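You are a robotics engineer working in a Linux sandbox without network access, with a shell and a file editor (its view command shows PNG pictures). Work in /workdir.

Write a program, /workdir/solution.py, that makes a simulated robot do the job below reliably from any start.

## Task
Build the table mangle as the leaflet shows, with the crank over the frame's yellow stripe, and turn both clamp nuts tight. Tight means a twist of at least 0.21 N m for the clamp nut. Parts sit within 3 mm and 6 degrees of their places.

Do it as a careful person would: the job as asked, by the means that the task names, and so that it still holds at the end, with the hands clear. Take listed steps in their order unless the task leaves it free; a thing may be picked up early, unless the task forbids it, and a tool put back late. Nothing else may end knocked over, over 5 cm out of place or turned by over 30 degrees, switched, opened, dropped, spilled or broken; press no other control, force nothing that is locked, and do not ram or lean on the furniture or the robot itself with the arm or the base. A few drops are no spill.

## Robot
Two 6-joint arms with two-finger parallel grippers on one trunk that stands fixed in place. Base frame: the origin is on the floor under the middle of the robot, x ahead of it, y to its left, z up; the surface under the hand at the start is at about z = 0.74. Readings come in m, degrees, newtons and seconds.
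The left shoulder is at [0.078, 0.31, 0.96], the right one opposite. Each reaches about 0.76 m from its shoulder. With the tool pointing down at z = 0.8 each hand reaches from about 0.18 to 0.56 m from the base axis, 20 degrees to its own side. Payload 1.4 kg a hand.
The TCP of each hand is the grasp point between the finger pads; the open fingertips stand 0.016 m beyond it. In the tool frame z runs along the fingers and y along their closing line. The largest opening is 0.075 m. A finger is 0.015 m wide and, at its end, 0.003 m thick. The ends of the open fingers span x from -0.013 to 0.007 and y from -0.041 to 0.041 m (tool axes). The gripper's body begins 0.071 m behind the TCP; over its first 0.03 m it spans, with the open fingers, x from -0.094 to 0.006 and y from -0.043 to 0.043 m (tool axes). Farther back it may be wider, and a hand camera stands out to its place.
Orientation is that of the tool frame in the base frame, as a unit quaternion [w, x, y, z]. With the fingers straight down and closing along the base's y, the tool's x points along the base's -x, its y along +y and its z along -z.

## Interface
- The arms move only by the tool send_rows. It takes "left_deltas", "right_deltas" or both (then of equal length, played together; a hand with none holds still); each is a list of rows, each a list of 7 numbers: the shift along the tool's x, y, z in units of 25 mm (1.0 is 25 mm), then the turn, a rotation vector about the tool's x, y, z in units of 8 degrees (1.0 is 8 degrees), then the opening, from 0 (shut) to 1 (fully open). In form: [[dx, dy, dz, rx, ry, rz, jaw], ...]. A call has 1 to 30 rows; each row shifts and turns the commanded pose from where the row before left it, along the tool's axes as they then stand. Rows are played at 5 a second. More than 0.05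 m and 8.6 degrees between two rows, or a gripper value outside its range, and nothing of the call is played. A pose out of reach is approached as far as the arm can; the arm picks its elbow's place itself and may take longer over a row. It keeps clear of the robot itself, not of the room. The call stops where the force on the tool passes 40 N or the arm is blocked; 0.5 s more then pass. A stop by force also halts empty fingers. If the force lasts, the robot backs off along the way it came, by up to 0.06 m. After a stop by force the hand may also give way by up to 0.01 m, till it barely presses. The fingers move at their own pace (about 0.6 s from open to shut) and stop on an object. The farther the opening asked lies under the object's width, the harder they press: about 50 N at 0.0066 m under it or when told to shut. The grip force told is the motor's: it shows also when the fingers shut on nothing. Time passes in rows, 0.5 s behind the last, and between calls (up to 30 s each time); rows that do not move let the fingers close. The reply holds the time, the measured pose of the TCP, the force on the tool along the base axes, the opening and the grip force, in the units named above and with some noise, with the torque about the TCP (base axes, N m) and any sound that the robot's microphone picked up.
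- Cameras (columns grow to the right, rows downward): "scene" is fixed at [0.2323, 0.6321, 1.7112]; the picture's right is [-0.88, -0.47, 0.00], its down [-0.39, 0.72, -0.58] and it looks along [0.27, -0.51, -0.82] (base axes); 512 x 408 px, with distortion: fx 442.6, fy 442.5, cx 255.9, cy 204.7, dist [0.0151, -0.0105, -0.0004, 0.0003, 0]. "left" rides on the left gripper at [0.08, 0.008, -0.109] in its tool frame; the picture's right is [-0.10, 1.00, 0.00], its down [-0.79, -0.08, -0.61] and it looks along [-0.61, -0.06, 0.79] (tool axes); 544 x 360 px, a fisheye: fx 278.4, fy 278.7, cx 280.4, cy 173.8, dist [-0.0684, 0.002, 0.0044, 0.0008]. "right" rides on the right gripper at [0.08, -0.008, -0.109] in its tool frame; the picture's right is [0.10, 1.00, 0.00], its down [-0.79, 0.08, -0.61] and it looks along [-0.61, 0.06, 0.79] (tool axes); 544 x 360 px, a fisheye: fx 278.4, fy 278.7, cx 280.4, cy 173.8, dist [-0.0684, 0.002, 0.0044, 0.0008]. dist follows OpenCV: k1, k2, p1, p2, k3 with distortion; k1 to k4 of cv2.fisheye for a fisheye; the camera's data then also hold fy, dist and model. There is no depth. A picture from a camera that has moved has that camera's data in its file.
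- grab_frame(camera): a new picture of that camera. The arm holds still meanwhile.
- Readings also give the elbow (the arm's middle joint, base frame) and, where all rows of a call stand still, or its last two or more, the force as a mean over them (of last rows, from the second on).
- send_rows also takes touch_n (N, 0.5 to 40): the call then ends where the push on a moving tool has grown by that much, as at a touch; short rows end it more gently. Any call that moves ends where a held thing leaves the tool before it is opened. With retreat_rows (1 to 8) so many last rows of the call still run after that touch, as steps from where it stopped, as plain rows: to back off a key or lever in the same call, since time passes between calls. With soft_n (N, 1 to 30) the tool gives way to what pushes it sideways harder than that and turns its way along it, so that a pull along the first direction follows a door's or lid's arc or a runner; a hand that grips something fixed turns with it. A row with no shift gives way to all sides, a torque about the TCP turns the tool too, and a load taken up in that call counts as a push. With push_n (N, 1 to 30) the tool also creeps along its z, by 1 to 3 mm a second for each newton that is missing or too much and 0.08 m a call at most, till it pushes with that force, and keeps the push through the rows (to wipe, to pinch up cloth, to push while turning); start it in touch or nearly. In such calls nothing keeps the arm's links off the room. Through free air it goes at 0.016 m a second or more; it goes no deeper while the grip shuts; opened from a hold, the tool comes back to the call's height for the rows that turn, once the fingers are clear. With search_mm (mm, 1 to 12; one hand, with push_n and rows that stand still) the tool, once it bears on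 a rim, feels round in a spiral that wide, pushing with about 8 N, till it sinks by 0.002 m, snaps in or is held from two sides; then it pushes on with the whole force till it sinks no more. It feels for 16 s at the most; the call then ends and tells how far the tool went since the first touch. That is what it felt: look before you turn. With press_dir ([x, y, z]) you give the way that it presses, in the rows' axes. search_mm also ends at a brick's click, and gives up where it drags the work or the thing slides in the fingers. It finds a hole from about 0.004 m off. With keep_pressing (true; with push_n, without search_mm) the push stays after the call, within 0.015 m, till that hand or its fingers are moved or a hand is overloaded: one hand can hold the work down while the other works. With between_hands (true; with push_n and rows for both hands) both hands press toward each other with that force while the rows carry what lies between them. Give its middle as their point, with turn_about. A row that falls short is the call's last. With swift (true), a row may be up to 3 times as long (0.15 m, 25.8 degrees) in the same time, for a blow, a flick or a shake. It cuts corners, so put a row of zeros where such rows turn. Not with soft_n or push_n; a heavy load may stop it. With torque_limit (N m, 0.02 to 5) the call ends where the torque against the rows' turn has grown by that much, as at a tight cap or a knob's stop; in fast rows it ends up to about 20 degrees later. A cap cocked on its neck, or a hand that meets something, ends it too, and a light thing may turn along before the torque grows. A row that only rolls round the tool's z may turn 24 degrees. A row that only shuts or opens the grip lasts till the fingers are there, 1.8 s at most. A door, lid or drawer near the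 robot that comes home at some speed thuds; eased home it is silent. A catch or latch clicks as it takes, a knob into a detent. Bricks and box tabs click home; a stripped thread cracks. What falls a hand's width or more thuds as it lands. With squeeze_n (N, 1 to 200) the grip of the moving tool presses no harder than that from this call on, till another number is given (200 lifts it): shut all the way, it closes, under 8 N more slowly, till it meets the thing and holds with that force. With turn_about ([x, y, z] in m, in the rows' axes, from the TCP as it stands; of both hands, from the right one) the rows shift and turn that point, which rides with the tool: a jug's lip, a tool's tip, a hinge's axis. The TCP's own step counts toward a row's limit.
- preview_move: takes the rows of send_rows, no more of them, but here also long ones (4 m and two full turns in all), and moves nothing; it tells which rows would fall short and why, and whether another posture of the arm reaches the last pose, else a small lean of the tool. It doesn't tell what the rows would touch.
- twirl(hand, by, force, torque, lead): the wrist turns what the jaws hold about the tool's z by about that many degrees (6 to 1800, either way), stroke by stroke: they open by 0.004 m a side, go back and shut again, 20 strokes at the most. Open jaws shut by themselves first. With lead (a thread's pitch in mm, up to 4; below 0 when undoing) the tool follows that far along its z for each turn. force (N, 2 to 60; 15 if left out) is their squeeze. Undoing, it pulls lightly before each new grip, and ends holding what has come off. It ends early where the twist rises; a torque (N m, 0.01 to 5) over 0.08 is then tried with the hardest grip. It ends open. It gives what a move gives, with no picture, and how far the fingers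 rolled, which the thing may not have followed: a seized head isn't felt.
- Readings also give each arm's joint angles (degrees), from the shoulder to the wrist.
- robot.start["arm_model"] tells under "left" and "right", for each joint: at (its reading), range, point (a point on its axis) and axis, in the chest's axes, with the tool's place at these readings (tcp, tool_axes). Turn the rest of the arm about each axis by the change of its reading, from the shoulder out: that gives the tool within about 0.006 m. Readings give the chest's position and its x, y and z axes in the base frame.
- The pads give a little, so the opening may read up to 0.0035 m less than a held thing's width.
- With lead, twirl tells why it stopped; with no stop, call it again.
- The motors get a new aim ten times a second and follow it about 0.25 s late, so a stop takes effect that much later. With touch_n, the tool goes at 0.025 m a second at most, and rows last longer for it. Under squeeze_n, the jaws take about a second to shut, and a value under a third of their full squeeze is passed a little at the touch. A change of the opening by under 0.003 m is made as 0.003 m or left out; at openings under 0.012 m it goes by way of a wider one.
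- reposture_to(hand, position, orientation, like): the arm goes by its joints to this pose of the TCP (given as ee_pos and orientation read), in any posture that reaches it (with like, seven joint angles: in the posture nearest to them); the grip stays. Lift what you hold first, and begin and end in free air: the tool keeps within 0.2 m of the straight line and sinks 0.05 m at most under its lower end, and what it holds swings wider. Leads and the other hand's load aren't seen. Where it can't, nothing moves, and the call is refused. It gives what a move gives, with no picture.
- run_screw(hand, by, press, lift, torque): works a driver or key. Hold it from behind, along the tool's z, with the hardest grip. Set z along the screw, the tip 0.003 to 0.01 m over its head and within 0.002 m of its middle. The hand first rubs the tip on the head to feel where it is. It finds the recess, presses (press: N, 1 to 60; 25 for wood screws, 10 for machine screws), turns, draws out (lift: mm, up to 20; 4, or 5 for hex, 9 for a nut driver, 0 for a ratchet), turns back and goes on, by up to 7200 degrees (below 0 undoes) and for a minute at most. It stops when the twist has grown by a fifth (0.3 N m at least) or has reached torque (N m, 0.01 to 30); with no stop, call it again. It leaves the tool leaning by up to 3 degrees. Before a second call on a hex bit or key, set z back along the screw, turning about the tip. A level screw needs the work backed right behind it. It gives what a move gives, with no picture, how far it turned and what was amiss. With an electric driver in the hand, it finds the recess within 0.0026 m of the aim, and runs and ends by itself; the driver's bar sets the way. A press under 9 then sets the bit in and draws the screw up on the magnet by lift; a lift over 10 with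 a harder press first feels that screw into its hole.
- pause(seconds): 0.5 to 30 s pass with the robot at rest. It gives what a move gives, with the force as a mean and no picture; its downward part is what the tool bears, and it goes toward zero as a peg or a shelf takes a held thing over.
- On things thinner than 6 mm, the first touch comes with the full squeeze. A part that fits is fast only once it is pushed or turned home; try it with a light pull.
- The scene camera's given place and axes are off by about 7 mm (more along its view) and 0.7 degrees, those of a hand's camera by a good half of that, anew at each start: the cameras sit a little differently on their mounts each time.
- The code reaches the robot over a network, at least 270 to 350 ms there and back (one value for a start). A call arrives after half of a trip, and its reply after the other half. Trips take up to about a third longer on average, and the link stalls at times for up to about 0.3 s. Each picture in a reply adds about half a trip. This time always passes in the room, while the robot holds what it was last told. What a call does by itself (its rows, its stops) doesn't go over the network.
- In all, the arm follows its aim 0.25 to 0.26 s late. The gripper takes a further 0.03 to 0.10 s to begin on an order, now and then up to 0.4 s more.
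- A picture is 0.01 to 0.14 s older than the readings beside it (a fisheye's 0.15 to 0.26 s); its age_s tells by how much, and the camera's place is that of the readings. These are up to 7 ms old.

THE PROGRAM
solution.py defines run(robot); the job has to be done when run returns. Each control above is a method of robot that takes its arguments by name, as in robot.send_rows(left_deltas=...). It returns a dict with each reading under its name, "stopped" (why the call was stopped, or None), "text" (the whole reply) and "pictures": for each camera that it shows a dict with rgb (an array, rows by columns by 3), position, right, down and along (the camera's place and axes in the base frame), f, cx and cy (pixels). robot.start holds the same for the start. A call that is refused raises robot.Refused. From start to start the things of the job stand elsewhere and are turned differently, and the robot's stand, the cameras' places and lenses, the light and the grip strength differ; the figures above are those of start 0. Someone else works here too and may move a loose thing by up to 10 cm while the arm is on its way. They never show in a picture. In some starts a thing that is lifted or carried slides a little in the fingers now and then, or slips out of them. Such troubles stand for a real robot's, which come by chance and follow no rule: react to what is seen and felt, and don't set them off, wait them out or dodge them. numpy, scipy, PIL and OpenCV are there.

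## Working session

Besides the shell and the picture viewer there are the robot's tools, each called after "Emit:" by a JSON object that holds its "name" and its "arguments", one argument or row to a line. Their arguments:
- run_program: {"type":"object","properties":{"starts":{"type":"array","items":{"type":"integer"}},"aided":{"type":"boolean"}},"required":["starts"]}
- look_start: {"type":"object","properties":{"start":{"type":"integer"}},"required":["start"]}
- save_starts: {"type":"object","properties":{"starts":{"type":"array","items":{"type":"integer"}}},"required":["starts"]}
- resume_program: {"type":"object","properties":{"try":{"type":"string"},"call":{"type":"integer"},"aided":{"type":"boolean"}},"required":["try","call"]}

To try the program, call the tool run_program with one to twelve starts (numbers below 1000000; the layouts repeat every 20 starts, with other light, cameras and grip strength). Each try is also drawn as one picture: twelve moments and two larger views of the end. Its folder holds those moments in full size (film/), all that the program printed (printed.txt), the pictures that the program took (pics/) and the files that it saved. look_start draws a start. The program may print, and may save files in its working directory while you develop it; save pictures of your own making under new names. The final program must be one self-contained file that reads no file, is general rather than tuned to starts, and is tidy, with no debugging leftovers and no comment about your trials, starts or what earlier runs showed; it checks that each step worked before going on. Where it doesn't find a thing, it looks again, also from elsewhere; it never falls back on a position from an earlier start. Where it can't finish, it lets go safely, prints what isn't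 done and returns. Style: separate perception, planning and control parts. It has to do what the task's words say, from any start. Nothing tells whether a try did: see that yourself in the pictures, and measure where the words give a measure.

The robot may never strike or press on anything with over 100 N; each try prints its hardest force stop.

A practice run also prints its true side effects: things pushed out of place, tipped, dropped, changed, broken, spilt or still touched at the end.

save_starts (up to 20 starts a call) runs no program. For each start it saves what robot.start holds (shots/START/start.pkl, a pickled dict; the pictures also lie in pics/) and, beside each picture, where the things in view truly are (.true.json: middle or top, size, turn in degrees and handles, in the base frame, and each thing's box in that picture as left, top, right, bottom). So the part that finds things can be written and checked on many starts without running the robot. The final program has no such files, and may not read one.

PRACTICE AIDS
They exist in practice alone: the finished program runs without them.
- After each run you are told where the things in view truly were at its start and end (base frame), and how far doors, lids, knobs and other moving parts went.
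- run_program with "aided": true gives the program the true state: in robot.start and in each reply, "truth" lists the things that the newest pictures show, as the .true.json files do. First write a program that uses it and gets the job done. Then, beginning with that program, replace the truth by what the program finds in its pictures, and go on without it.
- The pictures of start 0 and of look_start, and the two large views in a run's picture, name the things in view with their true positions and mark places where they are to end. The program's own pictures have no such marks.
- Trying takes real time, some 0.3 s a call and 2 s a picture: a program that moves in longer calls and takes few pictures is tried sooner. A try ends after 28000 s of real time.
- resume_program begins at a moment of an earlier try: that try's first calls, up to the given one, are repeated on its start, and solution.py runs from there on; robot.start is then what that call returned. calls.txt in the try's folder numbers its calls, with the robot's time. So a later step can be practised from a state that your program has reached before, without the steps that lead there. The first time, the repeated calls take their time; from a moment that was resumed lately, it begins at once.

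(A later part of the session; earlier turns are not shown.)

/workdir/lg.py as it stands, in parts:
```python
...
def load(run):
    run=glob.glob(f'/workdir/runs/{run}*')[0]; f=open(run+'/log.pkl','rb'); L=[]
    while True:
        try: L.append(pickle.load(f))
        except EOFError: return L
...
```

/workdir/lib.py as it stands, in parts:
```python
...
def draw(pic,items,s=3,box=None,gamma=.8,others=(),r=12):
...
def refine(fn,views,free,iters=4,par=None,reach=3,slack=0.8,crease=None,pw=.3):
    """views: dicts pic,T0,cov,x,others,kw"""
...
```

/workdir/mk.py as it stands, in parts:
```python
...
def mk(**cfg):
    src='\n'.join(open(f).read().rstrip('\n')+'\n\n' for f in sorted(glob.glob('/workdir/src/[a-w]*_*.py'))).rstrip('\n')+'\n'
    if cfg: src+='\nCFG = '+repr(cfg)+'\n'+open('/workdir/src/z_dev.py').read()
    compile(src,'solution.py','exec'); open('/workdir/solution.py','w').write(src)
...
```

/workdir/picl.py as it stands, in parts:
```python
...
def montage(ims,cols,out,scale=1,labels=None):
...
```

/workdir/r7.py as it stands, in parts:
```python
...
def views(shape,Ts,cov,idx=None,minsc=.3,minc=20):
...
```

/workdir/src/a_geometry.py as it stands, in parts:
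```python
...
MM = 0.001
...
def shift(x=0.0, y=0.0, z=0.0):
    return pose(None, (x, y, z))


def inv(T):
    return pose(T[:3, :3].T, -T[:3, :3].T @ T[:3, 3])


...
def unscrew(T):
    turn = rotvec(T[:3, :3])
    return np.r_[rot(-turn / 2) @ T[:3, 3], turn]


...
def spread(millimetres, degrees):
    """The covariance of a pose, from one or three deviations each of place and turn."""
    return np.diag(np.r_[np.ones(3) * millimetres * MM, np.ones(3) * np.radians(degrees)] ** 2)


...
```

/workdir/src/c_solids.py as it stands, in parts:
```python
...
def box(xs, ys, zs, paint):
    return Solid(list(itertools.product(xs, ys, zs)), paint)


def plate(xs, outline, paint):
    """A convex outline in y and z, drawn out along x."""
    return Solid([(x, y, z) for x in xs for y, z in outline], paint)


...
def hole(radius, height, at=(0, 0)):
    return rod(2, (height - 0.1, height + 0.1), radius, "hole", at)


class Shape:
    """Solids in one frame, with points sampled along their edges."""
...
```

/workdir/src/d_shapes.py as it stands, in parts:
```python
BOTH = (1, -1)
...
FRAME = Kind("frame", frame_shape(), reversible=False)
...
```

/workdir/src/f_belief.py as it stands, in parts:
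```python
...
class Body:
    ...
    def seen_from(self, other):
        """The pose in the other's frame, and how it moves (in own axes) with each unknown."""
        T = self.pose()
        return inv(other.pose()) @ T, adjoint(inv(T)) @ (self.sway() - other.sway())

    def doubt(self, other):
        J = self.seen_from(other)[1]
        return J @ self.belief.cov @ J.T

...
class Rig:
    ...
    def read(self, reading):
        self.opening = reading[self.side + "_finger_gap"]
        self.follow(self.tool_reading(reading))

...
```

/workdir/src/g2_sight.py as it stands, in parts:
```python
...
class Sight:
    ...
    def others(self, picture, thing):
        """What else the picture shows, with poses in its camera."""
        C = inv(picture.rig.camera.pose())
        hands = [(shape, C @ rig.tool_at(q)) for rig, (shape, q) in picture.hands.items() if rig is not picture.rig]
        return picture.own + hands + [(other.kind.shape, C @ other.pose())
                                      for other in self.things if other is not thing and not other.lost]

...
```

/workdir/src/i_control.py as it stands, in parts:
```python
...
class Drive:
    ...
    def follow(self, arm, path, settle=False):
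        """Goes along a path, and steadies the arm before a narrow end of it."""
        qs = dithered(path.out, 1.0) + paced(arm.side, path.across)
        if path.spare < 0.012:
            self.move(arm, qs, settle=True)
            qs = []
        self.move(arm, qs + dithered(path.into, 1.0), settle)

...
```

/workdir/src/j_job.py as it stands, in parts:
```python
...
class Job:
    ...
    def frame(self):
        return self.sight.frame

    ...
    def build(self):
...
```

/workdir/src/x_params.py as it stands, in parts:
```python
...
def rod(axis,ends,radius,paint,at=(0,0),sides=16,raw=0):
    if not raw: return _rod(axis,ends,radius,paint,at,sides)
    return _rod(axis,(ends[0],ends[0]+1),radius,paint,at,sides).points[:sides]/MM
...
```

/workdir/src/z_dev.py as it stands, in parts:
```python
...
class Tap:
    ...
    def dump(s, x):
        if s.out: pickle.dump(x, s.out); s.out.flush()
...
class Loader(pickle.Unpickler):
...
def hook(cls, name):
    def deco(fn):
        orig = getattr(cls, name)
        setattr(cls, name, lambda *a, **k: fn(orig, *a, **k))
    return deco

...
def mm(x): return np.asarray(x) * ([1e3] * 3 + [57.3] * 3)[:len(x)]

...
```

View /workdir/v/a.png

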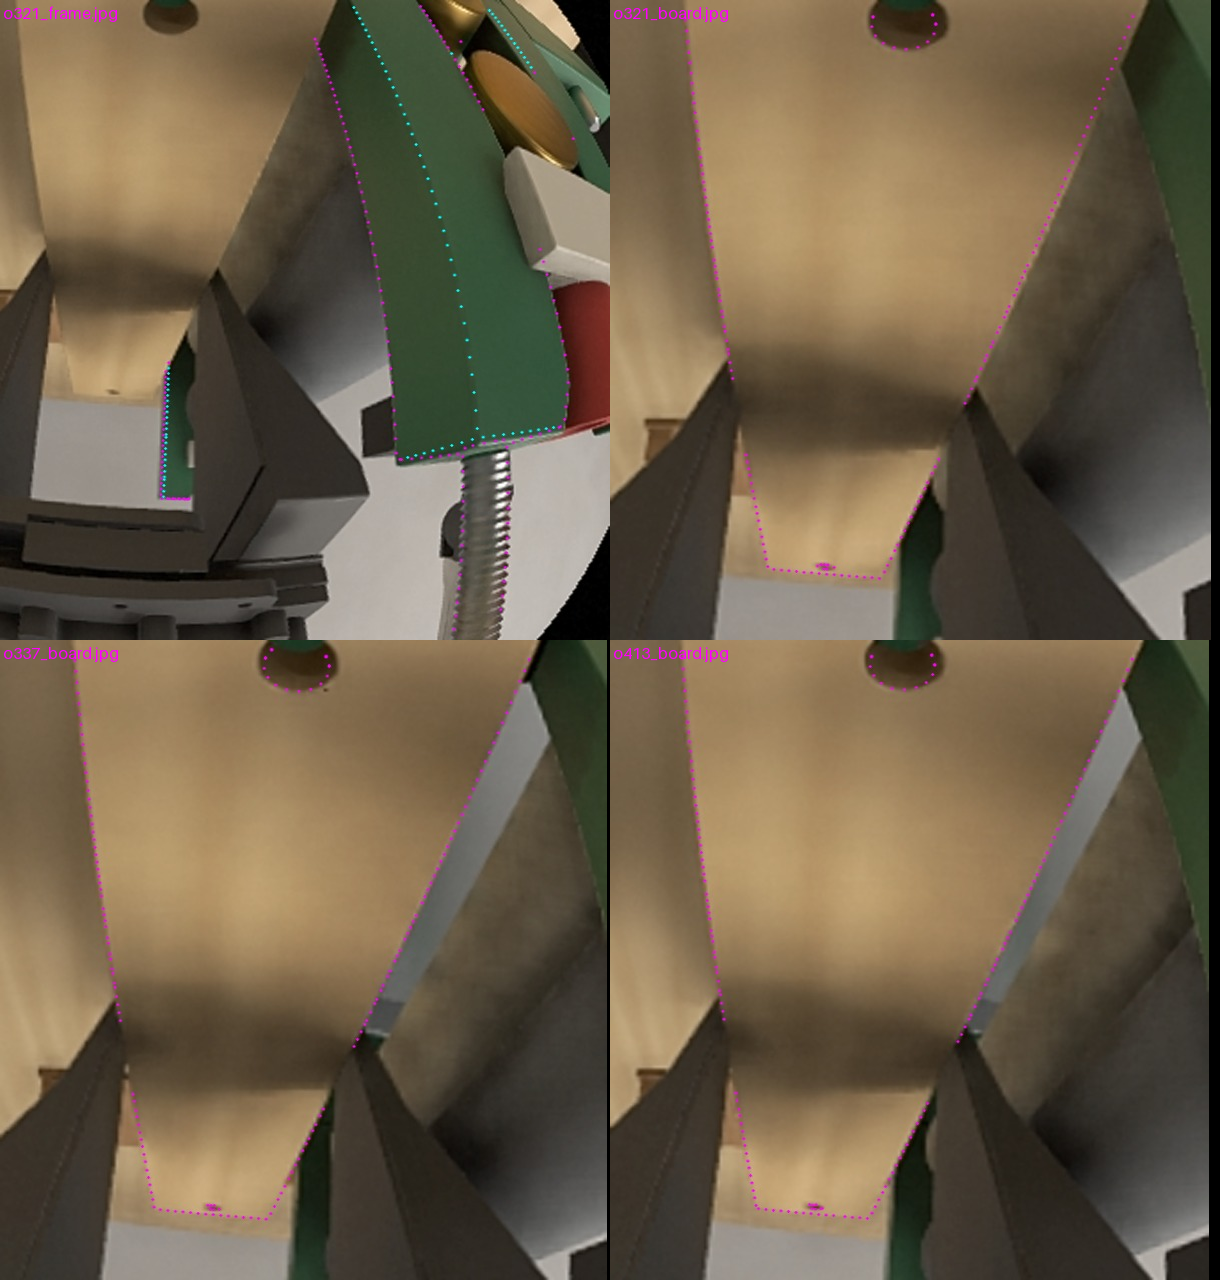

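```bash
cd /workdir && cat lib.py | cut -c1-220; cat src/x_base.py | head -80 | cut -c1-200; ls runs/020_start0/ck*
```

```text
import pickle,time,sys,glob
for f in sorted(glob.glob('/workdir/src/[a-w]*_*.py'))+['/workdir/src/x_params.py']: exec(compile(open(f).read(),f,'exec'))
from picl import *
np.set_printoptions(precision=2,suppress=True,linewidth=170)
def draw(pic,items,s=3,box=None,gamma=.8,others=(),r=12):
    im=(255*(pic.rgb/255)**gamma).astype(np.uint8)
    im=cv2.resize(im,None,fx=s,fy=s,interpolation=cv2.INTER_CUBIC)
    for k,(shape,T) in enumerate(items):
        o=Outline(pic,shape,T,[x for j,x in enumerate(items) if j!=k]+list(others),every=2)
        for p,c in zip(o.pixels,o.crease): cv2.circle(im,tuple(np.round(((p+.5)*s-.5)*16).astype(int).tolist()),r,(0,255,255) if c else (255,0,255),-1,cv2.LINE_AA,4)
    if box is not None:
        box=np.maximum(np.array(box,int),0); im=im[box[1]*s:box[3]*s,box[0]*s:box[2]*s]
    return im
def around(pic,shape,T,m=10):
    p=pic.project(apply(T,shape.corners)); return np.r_[p.min(0)-m,p.max(0)+m]
def tcp(rd,side):
    q=rd[side+'_orientation']; return pose(Rotation.from_quat([*q[1:],q[0]]).as_matrix(),rd[side+'_ee_pos'])
import inspect
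from scipy.spatial import cKDTree
def sample_index(shape):
    rows=[]; base=0
    for s in shape.solids:
        for a,b,_,_ in s.edges:
            L=np.linalg.norm(b-a)
            if L>0.5*MM:
                n=int(np.ceil(L/(1.5*MM))); ia=base+np.argmin(np.linalg.norm(s.points-a,axis=1)); ib=base+np.argmin(np.linalg.norm(s.points-b,axis=1))
                rows+=[(ia,ib,(k+.5)/n) for k in range(n)]
        base+=len(s.points)
    return np.array(rows)
def refine(fn,views,free,iters=4,par=None,reach=3,slack=0.8,crease=None,pw=.3):
    """views: dicts pic,T0,cov,x,others,kw"""
    d={k:v.default for k,v in inspect.signature(fn).parameters.items()}; d.update(par or {})
    for it in range(iters):
        cache={}; H=np.eye(len(free))*pw; g=np.zeros(len(free)); sc=[]
        for v in views:
            kw=v.get('kw',{}); key=tuple(kw.items())
            if key not in cache:
                S=fn(**{**d,**kw}); idx=sample_index(S); D=[]
                for k in free:
                    c=(fn(**{**d,**kw,k:d[k]+0.01}).corners-S.corners)/0.01
                    D.append(c[idx[:,0].astype(int)]*(1-idx[:,2:])+c[idx[:,1].astype(int)]*idx[:,2:])
                cache[key]=S,cKDTree(S.points),np.array(D)
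            S,tree,D=cache[key]; pic=v['pic']; W=np.linalg.inv(v['cov']); x=v.setdefault('x',np.zeros(6)); T=v['T0']@screw(x)
            o=Outline(pic,S,T,v['others'],every=2)
            if len(o)<10: continue
            if crease is not None: o.weight[o.crease]=crease
            o.measure(pic,reach); J=np.einsum("na,nai->ni",o.across,o.flow(pic,T))
            for _ in range(4):
                m,w=o.match(pic,T,slack); w=w*o.weight
                x+=np.linalg.solve(J.T@(J*w[:,None])+W,J.T@(w*m)-W@x); T=v['T0']@screw(x)
            v['T']=T; m,w=o.match(pic,T,slack); w=w*o.weight; sc.append(w.sum()/o.weight.sum()); v['sc']=sc[-1]
            Jp=np.einsum('knc,nc->nk',D[:,tree.query(o.points)[1]],J[:,:3])
            A=np.linalg.inv(J.T@(J*w[:,None])+W); B=J.T@(Jp*w[:,None])
            H+=Jp.T@(Jp*w[:,None])-B.T@A@B; g+=Jp.T@(w*m)-B.T@A@(J.T@(w*m)-W@x)
        x=np.linalg.solve(H,g)*1.3
        for k,dx in zip(free,x): d[k]=float(d[k]+np.clip(dx,-1.5,1.5))
        if it==iters-1: print(round(np.mean(sc),3),','.join(f'{k}={d[k]:.1f}' for k in free))
    return d
import pickle, time
import numpy as np, cv2
from scipy.spatial.transform import Rotation
np.set_printoptions(precision=4,suppress=True,linewidth=170)

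def rot(v): return Rotation.from_rotvec(np.asarray(v,float)).as_matrix()
def rotvec(R): return Rotation.from_matrix(R).as_rotvec()
def rx(d): return rot([np.radians(d),0,0])
def ry(d): return rot([0,np.radians(d),0])
def rz(d): return rot([0,0,np.radians(d)])
def pose(R=np.eye(3),p=(0,0,0)):
    T=np.eye(4); T[:3,:3]=R; T[:3,3]=p; return T
def inv(T): return pose(T[:3,:3].T,-T[:3,:3].T@T[:3,3])
DOWN=np.diag([-1.,1,-1])
def tool(yaw,tilt=0,roll=0): return rz(yaw)@ry(-tilt)@rx(roll)@DOWN
def ik(side,T):
    """joint angles (deg) [q1,q2,q4,q5,q6,q7] in a right-handed convention and margin"""
    s=1 if side=='left' else -1
    R=T[:3,:3]; W=T[:3,3]+R@np.array([-0.044,0,-0.1663])-np.array([0.06,0.3*s,0.96])
    q1=np.degrees(np.arctan2(W[1],W[0])); Rl=rz(-q1)@R
    z=Rl[:,2]; q6=np.degrees(np.arcsin(np.clip(z[1],-1,1))); pitch=np.degrees(np.arctan2(-z[0],-z[2]))
    Rr=(ry(pitch)@rx(q6)).T@Rl@DOWN.T; q7=np.degrees(np.arctan2(Rr[1,0],Rr[0,0]))
    a=np.hypot(W[0],W[1])-0.02+0.074*np.sin(np.radians(pitch)); b=W[2]+0.074*np.cos(np.radians(pitch))
    l1,l2=0.264,np.hypot(0.245,0.06); d=np.hypot(a,b)
    c=(d*d-l1*l1-l2*l2)/(2*l1*l2)
    if c>1: return None,-(d-l1-l2)*1000
    e=np.arccos(c); q2=np.degrees(np.arctan2(a,b)-np.arctan2(l2*np.sin(e),l1+l2*np.cos(e)))
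    q4=np.degrees(e)+np.degrees(np.arctan2(0.06,0.245)); q5=180+pitch-q2-q4
    m=min(118-q2,q2+88,175-q4,np.degrees(e)-10,88-q5,q5+88,88-abs(q6),118-abs(q7))
    return np.array([q1,q2,q4,q5,q6,q7]),m
LOG=[]
class Arm:
    def __init__(s,robot,side):
        s.r=robot; s.side=side; s.jaw=1.0; s.take(robot.start); s.cmd=s.T.copy()
    def take(s,rep):
        s.rep=rep; q=rep[s.side+'_orientation']
        s.T=pose(Rotation.from_quat([*q[1:],q[0]]).as_matrix(),rep[s.side+'_ee_pos'])
    def rows(s,A,B,step=0.03,turn=6,jaw=None):
        jaw=s.jaw if jaw is None else jaw
        w=rotvec(A[:3,:3].T@B[:3,:3]); d=B[:3,3]-A[:3,3]
        n=max(1,int(np.ceil(max(np.linalg.norm(d)/step,np.degrees(np.linalg.norm(w))/turn))))
        return [[*((A[:3,:3]@rot(w*i/n)).T@d/n/0.025),*(np.degrees(w)/n/8),jaw] for i in range(n)]
    def send(s,rows,**kw):
        for i in range(0,len(rows),30):
            rep=s.r.send_rows(**{s.side+'_deltas':[[float(x) for x in r] for r in rows[i:i+30]]},**kw); s.take(rep)
            LOG.append(dict(kind='move',side=s.side,rep={k:v for k,v in rep.items() if k!='pictures'}))
            if rep['stopped']: print('STOP',rep['stopped']); break
        return rep
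    def go(s,T,frm=None,**kw):
        o={k:kw.pop(k) for k in ('step','turn','jaw') if k in kw}
        if 'jaw' in o: s.jaw=o['jaw']
        rep=s.send(s.rows(s.cmd if frm is None else frm,T,**o),**kw); s.cmd=T.copy()
        e=inv(T)@s.T
        print(s.side,'go',T[:3,3],'err mm',(s.T[:3,3]-T[:3,3])*1000,'deg',np.degrees(rotvec(s.T[:3,:3]@T[:3,:3].T)).round(2),'F',rep[s.side+'_ft_force'],'t',rep['time'])
        return rep
    def look(s,cam=None,tag=''):
        rep=s.r.grab_frame(camera=cam or s.side)
        LOG.append(dict(kind='pic',side=s.side,cam=cam or s.side,tag=tag,rep=rep,T=s.T.copy()))
        return rep
def save():
    pickle.dump(LOG,open('log.pkl','wb'))
CAM={'left':np.array([0.08,0.008,-0.109]),'right':np.array([0.08,-0.008,-0.109])}
def at_cam(side,R,c): return pose(R,np.array(c)-R@CAM[side])
def view(side,target,dist,yaw,tilt,a=20,roll=0):
    R=tool(yaw,tilt,roll); a=np.radians(a)
    d=R@np.array([-np.sin(a),0,np.cos(a)])
    return at_cam(side,R,np.array(target)-dist*d)
HULL=np.array([[x,y,z] for x,z in [(0.007,0.016),(-0.013,0.016),(0.006,-0.03),(-0.05,-0.03),(0.006,-0.071),(-0.094,-0.071),(-0.05,-0.071),(0.095,-0.1),(0.05,-0.1)] for y in(-0.043,0,0.043)])
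def clear(T,boxes):
    P=HULL@T[:3,:3].T+T[:3,3]; m=(P[:,2]-0.74).min()
    for b in boxes:
        q=np.abs((P-b['centre'])@rz(b['yaw']))-np.array(b['size'])/2
        m=min(m,np.linalg.norm(np.maximum(q,0),axis=1).min())
    return m
def truth_of(robot):
    return robot.start['truth']
runs/020_start0/ck207.pkl
runs/020_start0/ck235.pkl
runs/020_start0/ck254.pkl
runs/020_start0/ck289.pkl
runs/020_start0/ck308.pkl
```

```bash
cd /workdir && cat > rp.py <<'E'
from lg import *
import os
CFG=dict(log=0); _cwd=os.getcwd(); os.chdir('/tmp'); exec(open('/workdir/src/z_dev.py').read()); os.chdir(_cwd)
class End(Exception): pass
class Fake:
    Refused=End
    def __init__(s,L,i): s.L,s.i,s.start=L,i,L[i][2]
    def __getattr__(s,name):
        def call(**kw):
            s.i+=1
            if s.i>=len(s.L) or s.L[s.i][0]!=name or s.i>s.stop: raise End
            return s.L[s.i][2]
        return call
def ckpt(run,n):
    return Loader(open(glob.glob(f'/workdir/runs/{run}*/ck{n}.pkl')[0],'rb')).load()
def replay(run,n,do,stop=10**9,first=0,L=None):
    """first: call number at which the run's log begins"""
    global TAP
    L=L or load(run); fake=Fake(L,n-first); fake.stop=stop-first
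    TAP=Tap(fake); TAP.n=n; job=ckpt(run,n)
    try: do(job)
    except End: pass
    return job
E
cat > t1.py <<'E'
exec(open('rp.py').read())
V=[]
@hook(Sight,'place')
def _(orig,self,picture,*a,**k):
    rig=picture.rig; rig.follow(picture.reading); T0=self.frame.seen_from(rig.camera)[0]; cov=self.frame.doubt(rig.camera)
    r=orig(self,picture,*a,**k)
    V.append(dict(n=TAP.n,pic=picture,T0=T0,cov=cov,T1=self.frame.seen_from(rig.camera)[0],others=self.others(picture,self.frame)))
    return r
job=replay('020',308,lambda j:j.build(),stop=340,first=207)
ims=[]
for v in V:
    print(v['n'],mm(np.sqrt(np.diag(v['cov']))),mm(unscrew(inv(v['T0'])@v['T1'])),inv(v['T1'])[:3,3]*1e3)
v=[v for v in V if v['n']==321][0]
ims=[draw(v['pic'],[(FRAME.shape,T)],s=3,box=(200,0,544,360),others=v['others']) for T in (v['T0'],)]
montage(ims,1,'v/a.png')
E
python t1.py
```

```text
311 [1.4 2.  2.1 0.2 0.2 0.2] [ 0.9 -0.1  0.1  0.2 -0.   0.1] [451.  -62.  128.3]
321 [1.2 1.3 1.2 0.2 0.2 0.2] [2.5 3.2 0.6 0.1 0.3 0.7] [145.9  57.4 170.8]
324 [0.5 0.5 0.5 0.1 0.1 0.1] [-0.1 -0.4  0.1  0.   0.   0.1] [148.9  60.6 167.9]
330 [0.7 0.7 0.6 0.1 0.1 0.1] [-0.3 -0.1  0.2 -0.   0.1  0. ] [148.8  60.7 166.8]
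337 [0.7 0.7 0.6 0.1 0.1 0.1] [ 0.1  0.1 -0.7 -0.   0.   0.1] [147.8  62.2 163.6]
339 [0.6 0.6 0.5 0.1 0.1 0.1] [-0.1  0.5  0.6  0.1 -0.1  0. ] [147.3  62.9 174.9]
```

View /workdir/v/a.png

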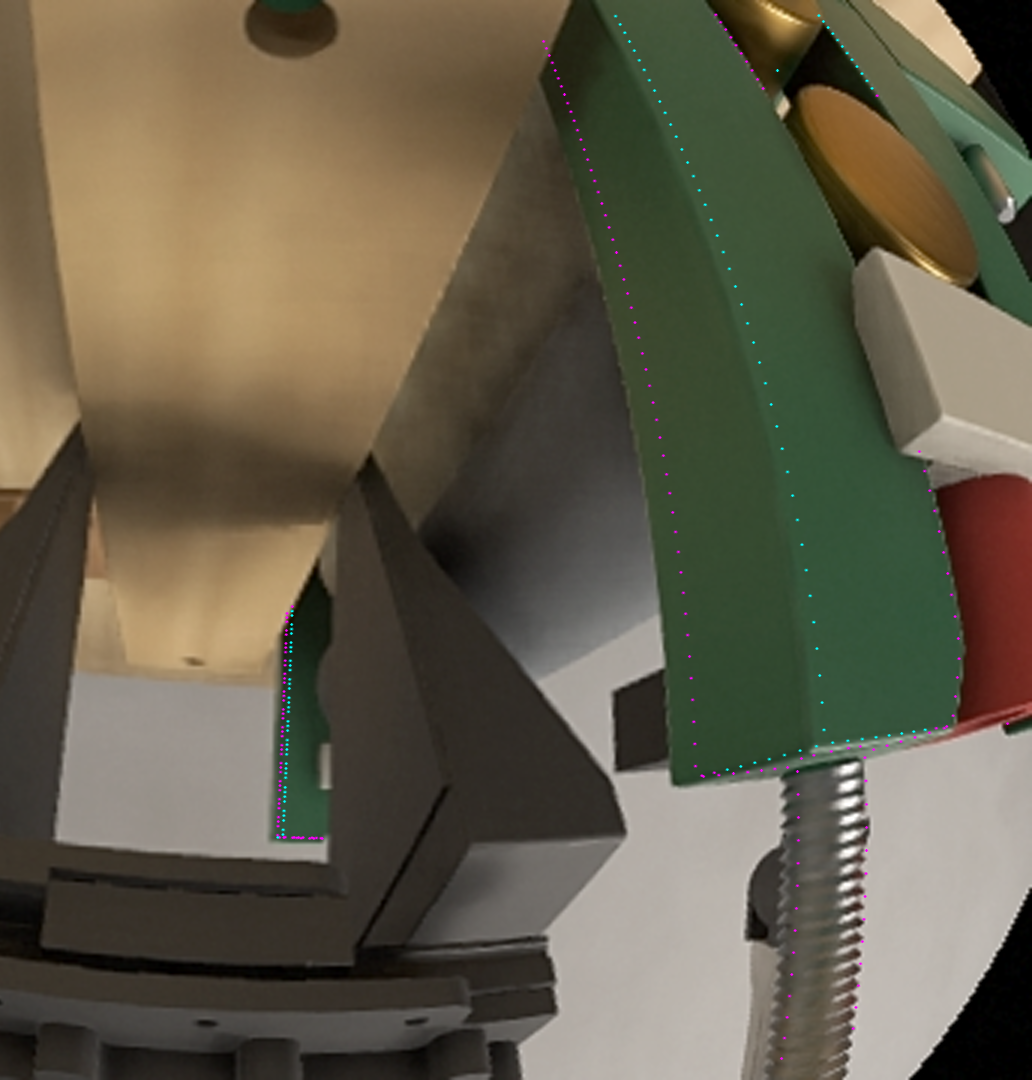

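```bash
cd /workdir && cat > t2.py <<'E'
exec(open('rp.py').read())
V=[]; W=[]
@hook(Sight,'place')
def _(orig,self,picture,*a,**k):
    r=orig(self,picture,*a,**k); rig=picture.rig
    V.append(dict(n=TAP.n,pic=picture,T0=self.frame.seen_from(rig.camera)[0],cov=spread(2,.5),others=self.others(picture,self.frame)))
    return r
@hook(Sight,'spot')
def _(orig,self,picture,thing,*a,**k):
    r=orig(self,picture,thing,*a,**k); rig=picture.rig
    if thing is not self.frame: W.append(dict(n=TAP.n,kind=thing.kind.name,held=thing.parent is rig.hand,pic=picture,T0=thing.seen_from(rig.camera)[0],cov=spread(1,1),others=self.others(picture,thing)))
    return r
job=replay('019',113,lambda j:j.build(),stop=207,first=113)
job=replay('020',207,lambda j:j.build(),stop=340,first=207)
print(len(V),len(W))
for v in V+W: v['pic'].rig=None; v['pic'].hands=None; v['pic'].slope_maps={}
pickle.dump((V,W),open('/tmp/views.pkl','wb'))
E
python t2.py; head -3 runs/019_start0/calls.txt | cut -c1-200
```

```text
50 50
1 2.3 s send_rows
2 2.6 s grab_frame
3 5.2 s send_rows
```

```bash
cd /workdir && cat > t3.py <<'E'
from lib import *
import __main__
for n in ('Picture','Shape','Solid'): setattr(__main__,n,globals()[n])
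V,W=pickle.load(open('/tmp/views.pkl','rb'))
def ff(bx=133.2,by=72.4,b0=2,b1=11.6,sx0=118.6,sx1=132.9,sy=68.6,ci=103.5,co=116.5,py=29.2,sl=13.3,s0=66.6,pt=167.2,chy=15.5,chz=162.3,
       w0=46.5,wy=77,w1=76.1,wt=80.7,sr=2.5,sty=22,stt=191,pr=2.5,piy=56.5,pit=92.5,rx0=96,rx1=98.5,ry0=27.8,ry1=30.3,rt=16.2):
    solids = [box((-bx,bx), (-by,by), (b0,b1), "green"), box((sx0,sx1), (-sy,sy), (b1,b1+.2), "yellow")]
    for end in BOTH:
        cheek = (end * ci, end * co)
        solids += [box(cheek, (-py,py), (b1,s0), "green"), rod(2, (pt, stt), sr, "steel", (end * 110, end * sty), sides=12),
                   box((-rx1, rx1), (end * ry0, end * ry1), (b1, rt), "green"), box((end * rx0, end * rx1), (-ry0, ry0), (b1, rt), "green")]
        for side in BOTH:
            post = [(sl, s0), (py, s0), (py, pt), (chy, pt), (sl, chz)]
            wing = [(py, w0), (wy, w1), (wy, wt), (py, wt)]
            solids += [plate(cheek, [(side * y, z) for y, z in outline], "green") for outline in (post, wing)]
            solids.append(rod(2, (wt, pit), pr, "steel", (end * 110, side * piy), sides=12))
    return Shape(solids)
if __name__=='__main__':
    free='bx by b0 b1 ci co py sl s0 pt chy chz w0 wy w1 wt sr sty stt pr piy pit'.split()
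    d=refine(ff,V,free,iters=4,par=dict(ci=103,co=117,py=30,sl=13,sr=3),reach=6,slack=2,crease=1)
    d=refine(ff,V,free,iters=4,par=d,reach=4,slack=1,crease=1)
    print([(v['n'],round(v['sc'],2)) for v in V])
    pickle.dump((d,[v['T'] for v in V]),open('/tmp/ff.pkl','wb'))
E
time python t3.py
```

```text
0.798 bx=133.6,by=74.0,b0=2.9,b1=10.8,ci=103.1,co=116.6,py=29.5,sl=12.8,s0=66.9,pt=166.8,chy=14.6,chz=160.7,w0=44.7,wy=77.0,w1=76.4,wt=80.5,sr=2.8,sty=22.1,stt=190.7,pr=2.5,piy=56.3,pit=92.7
0.691 bx=133.6,by=74.1,b0=3.7,b1=10.5,ci=103.1,co=116.5,py=29.5,sl=12.7,s0=66.8,pt=166.5,chy=14.5,chz=160.0,w0=44.6,wy=77.1,w1=76.2,wt=80.3,sr=2.8,sty=22.1,stt=190.6,pr=2.5,piy=56.4,pit=92.3Traceback (most recent call last):
  File "/workdir/t3.py", line 22, in <module>
    print([(v['n'],round(v['sc'],2)) for v in V])
                         ~^^^^^^
KeyError: 'sc'

real	0m9.804s
user	0m15.689s
sys	0m0.255s
```

```bash
cd /workdir && python - <<'E'
from lg import *
L=load('020')
seen={}
for name,kw,r in L:
    for t in r.get('truth') or []: seen[t['name']]=t
for t in seen.values(): print(t['name'],t['size'],{k:v for k,v in t.items() if k not in('name','size','boxes','box')})
E
```

```text
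mangle frame [0.27, 0.156, 0.192] {'centre': [0.431, 0.034, 0.836], 'yaw': -89.0, 'tilt': 0, 'foot_top_z': [0.74, 0.932]}
crank roller [0.305, 0.04, 0.079] {'centre': [0.415, 0.002, 0.81], 'yaw': -89.0, 'tilt': 60, 'foot_top_z': [0.773, 0.847]}
pressure roller [0.24, 0.04, 0.04] {'centre': [0.431, 0.035, 0.86], 'yaw': -89.0, 'tilt': 15, 'foot_top_z': [0.836, 0.884]}
drip pan [0.189, 0.053, 0.02] {'centre': [0.43, 0.035, 0.762], 'yaw': -89.0, 'tilt': 0, 'foot_top_z': [0.752, 0.772]}
mangle top bar [0.25, 0.06, 0.028] {'centre': [0.573, -0.191, 0.766], 'yaw': 5.0, 'tilt': 5, 'foot_top_z': [0.74, 0.792]}
bearing block [0.026, 0.034, 0.027] {'centre': [0.429, 0.144, 0.885], 'yaw': -89.0, 'tilt': 0, 'foot_top_z': [0.872, 0.899]}
feed board [0.244, 0.044, 0.009] {'centre': [0.499, -0.311, 0.758], 'yaw': 12.0, 'tilt': 0, 'foot_top_z': [0.754, 0.763]}
rubber spring [0.019, 0.018, 0.017] {'centre': [0.43, 0.144, 0.898], 'yaw': 145.0, 'tilt': 0, 'foot_top_z': [0.89, 0.907]}
clamp nut [0.03, 0.029, 0.015] {'centre': [0.325, -0.524, 0.747], 'yaw': 169.0, 'tilt': 0, 'foot_top_z': [0.74, 0.755]}
roller rest [0.126, 0.164, 0.028] {'centre': [0.508, 0.327, 0.754], 'yaw': -82.0, 'tilt': 0, 'foot_top_z': [0.74, 0.768]}
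ribbed board [0.23, 0.18, 0.014] {'centre': [0.497, -0.301, 0.747], 'yaw': -78.0, 'tilt': 0, 'foot_top_z': [0.74, 0.754]}
leaflet [0.42, 0.193, 0.265] {'centre': [0.847, 0.034, 0.873], 'yaw': -86.0, 'tilt': 0, 'foot_top_z': [0.74, 1.005]}
bearing grease tin lid [0.074, 0.074, 0.002] {'centre': [0.85, -0.47, 0.767], 'yaw': -90.0, 'tilt': 0, 'foot_top_z': [0.766, 0.768]}
```

```bash
cd /workdir && cat > t4.py <<'E'
from t3 import *
import t3
d,Ts=pickle.load(open('/tmp/ff.pkl','rb'))
for k in 'b0 b1 s0 pt chz w0 w1 wt stt pit rt'.split(): d[k]+=1.3
for v in V: v['T0']=v['T0']@shift(z=-1.2*MM); v['cov']=spread(3,1)
free='bx by b0 b1 ci co py sl s0 chy chz w0 wy w1 wt sr sty stt pr piy pit'.split()
d=refine(ff,V,free,iters=4,par=d,reach=4,slack=1.2,crease=1)
d=refine(ff,V,free+'sx0 sx1 sy rx0 rx1 ry0 ry1 rt'.split(),iters=4,par=d,reach=3,slack=.8,crease=1)
print([(v['n'],round(v.get('sc',0),2)) for v in V])
S=ff(**d); ims=[]
for n in (321,250,128,215,300,209):
    v=min(V,key=lambda v:abs(v['n']-n))
    if 'T' in v: ims.append(draw(v['pic'],[(S,v['T'])],s=2,others=v['others'],r=10))
montage(ims[:4],2,'v/a.png')
def bd(x=122,y=22,h=8.6,r=3.2,hx=110): return Shape([box((-x,x), (-y,y), (0, h), "pine"), *(hole(r, h, (end * hx, 0)) for end in BOTH)])
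refine(bd,[w for w in W if w['kind']=='feed board'],'y r hx'.split(),iters=5,reach=6,slack=2)
E
time python t4.py
```

```text
Traceback (most recent call last):
  File "/workdir/t4.py", line 3, in <module>
    d,Ts=pickle.load(open('/tmp/ff.pkl','rb'))
                     ~~~~^^^^^^^^^^^^^^^^^^^^
FileNotFoundError: [Errno 2] No such file or directory: '/tmp/ff.pkl'

real	0m0.630s
user	0m0.640s
sys	0m0.196s
```

View /workdir/v/a.png

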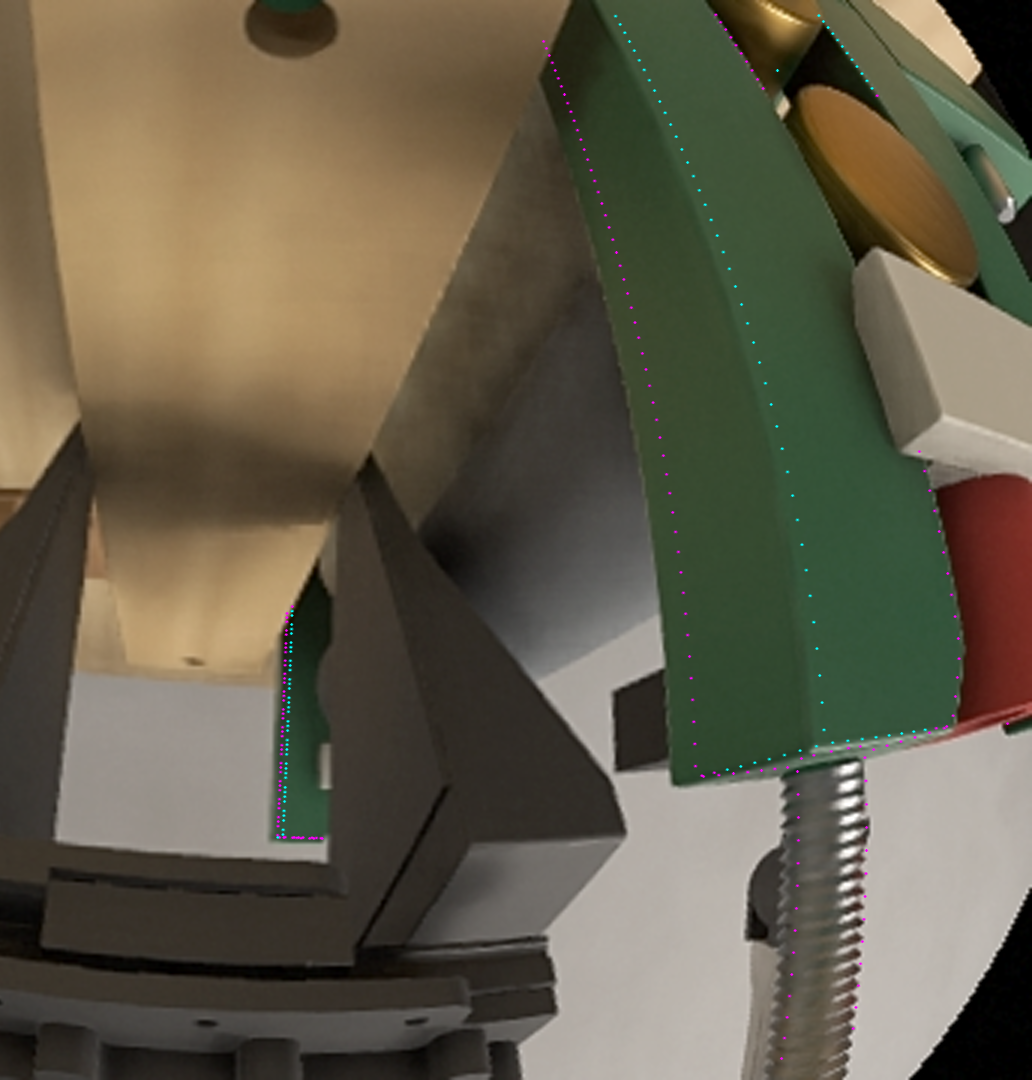

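```bash
cd /workdir && sed -i "s/^d,Ts=pickle.*/d={k:v.default for k,v in inspect.signature(ff).parameters.items()}; d.update(bx=133.6,by=74.1,b0=3.7,b1=10.5,ci=103.1,co=116.5,py=29.5,sl=12.7,s0=66.8,pt=166.5,chy=14.5,chz=160.0,w0=44.6,wy=77.1,w1=76.2,wt=80.3,sr=2.8,sty=22.1,stt=190.6,pr=2.5,piy=56.4,pit=92.3)/" t4.py && time python t4.py
```

```text
0.718 bx=133.5,by=74.1,b0=5.1,b1=11.7,ci=103.1,co=116.5,py=29.5,sl=12.9,s0=68.1,chy=14.5,chz=161.4,w0=45.9,wy=77.1,w1=77.4,wt=81.6,sr=2.8,sty=22.2,stt=191.9,pr=2.2,piy=56.4,pit=93.4
0.65 bx=133.9,by=74.2,b0=4.6,b1=11.2,ci=103.2,co=116.6,py=29.6,sl=12.9,s0=67.9,chy=14.4,chz=160.8,w0=45.6,wy=77.2,w1=77.4,wt=81.4,sr=2.8,sty=22.2,stt=192.1,pr=2.1,piy=56.6,pit=93.3,sx0=119.3,sx1=133.6,sy=68.7,rx0=97.1,rx1=98.8,ry0=27.1,ry1=30.5,rt=17.3
[(117, 0), (125, np.float64(0.5)), (128, np.float64(0.45)), (130, np.float64(0.53)), (137, np.float64(0.49)), (141, np.float64(0.51)), (144, np.float64(0.63)), (153, np.float64(0.83)), (159, np.float64(0.81)), (165, np.float64(0.81)), (173, np.float64(0.89)), (177, np.float64(0.75)), (180, np.float64(0.72)), (189, np.float64(0.82)), (195, np.float64(0.82)), (197, np.float64(0.81)), (203, np.float64(0.82)), (207, np.float64(0.73)), (209, np.float64(0.55)), (217, np.float64(0.6)), (221, np.float64(0.67)), (223, np.float64(0.69)), (231, np.float64(0.53)), (235, np.float64(0.54)), (238, 0), (244, np.float64(0.65)), (247, np.float64(0.63)), (250, np.float64(0.64)), (254, np.float64(0.65)), (257, 0), (266, np.float64(0.69)), (272, np.float64(0.67)), (274, np.float64(0.67)), (276, np.float64(0.68)), (278, np.float64(0.66)), (280, np.float64(0.69)), (283, np.float64(0.68)), (285, np.float64(0.65)), (289, np.float64(0.67)), (292, 0), (300, np.float64(0.64)), (302, np.float64(0.65)), (304, np.float64(0.66)),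 (308, np.float64(0.66)), (311, np.float64(0.64)), (321, np.float64(0.48)), (324, np.float64(0.52)), (330, np.float64(0.53)), (337, np.float64(0.54)), (339, np.float64(0.46))]
0.755 y=22.2,r=3.8,hx=110.2
real	0m11.876s
user	0m17.697s
sys	0m0.244s
```

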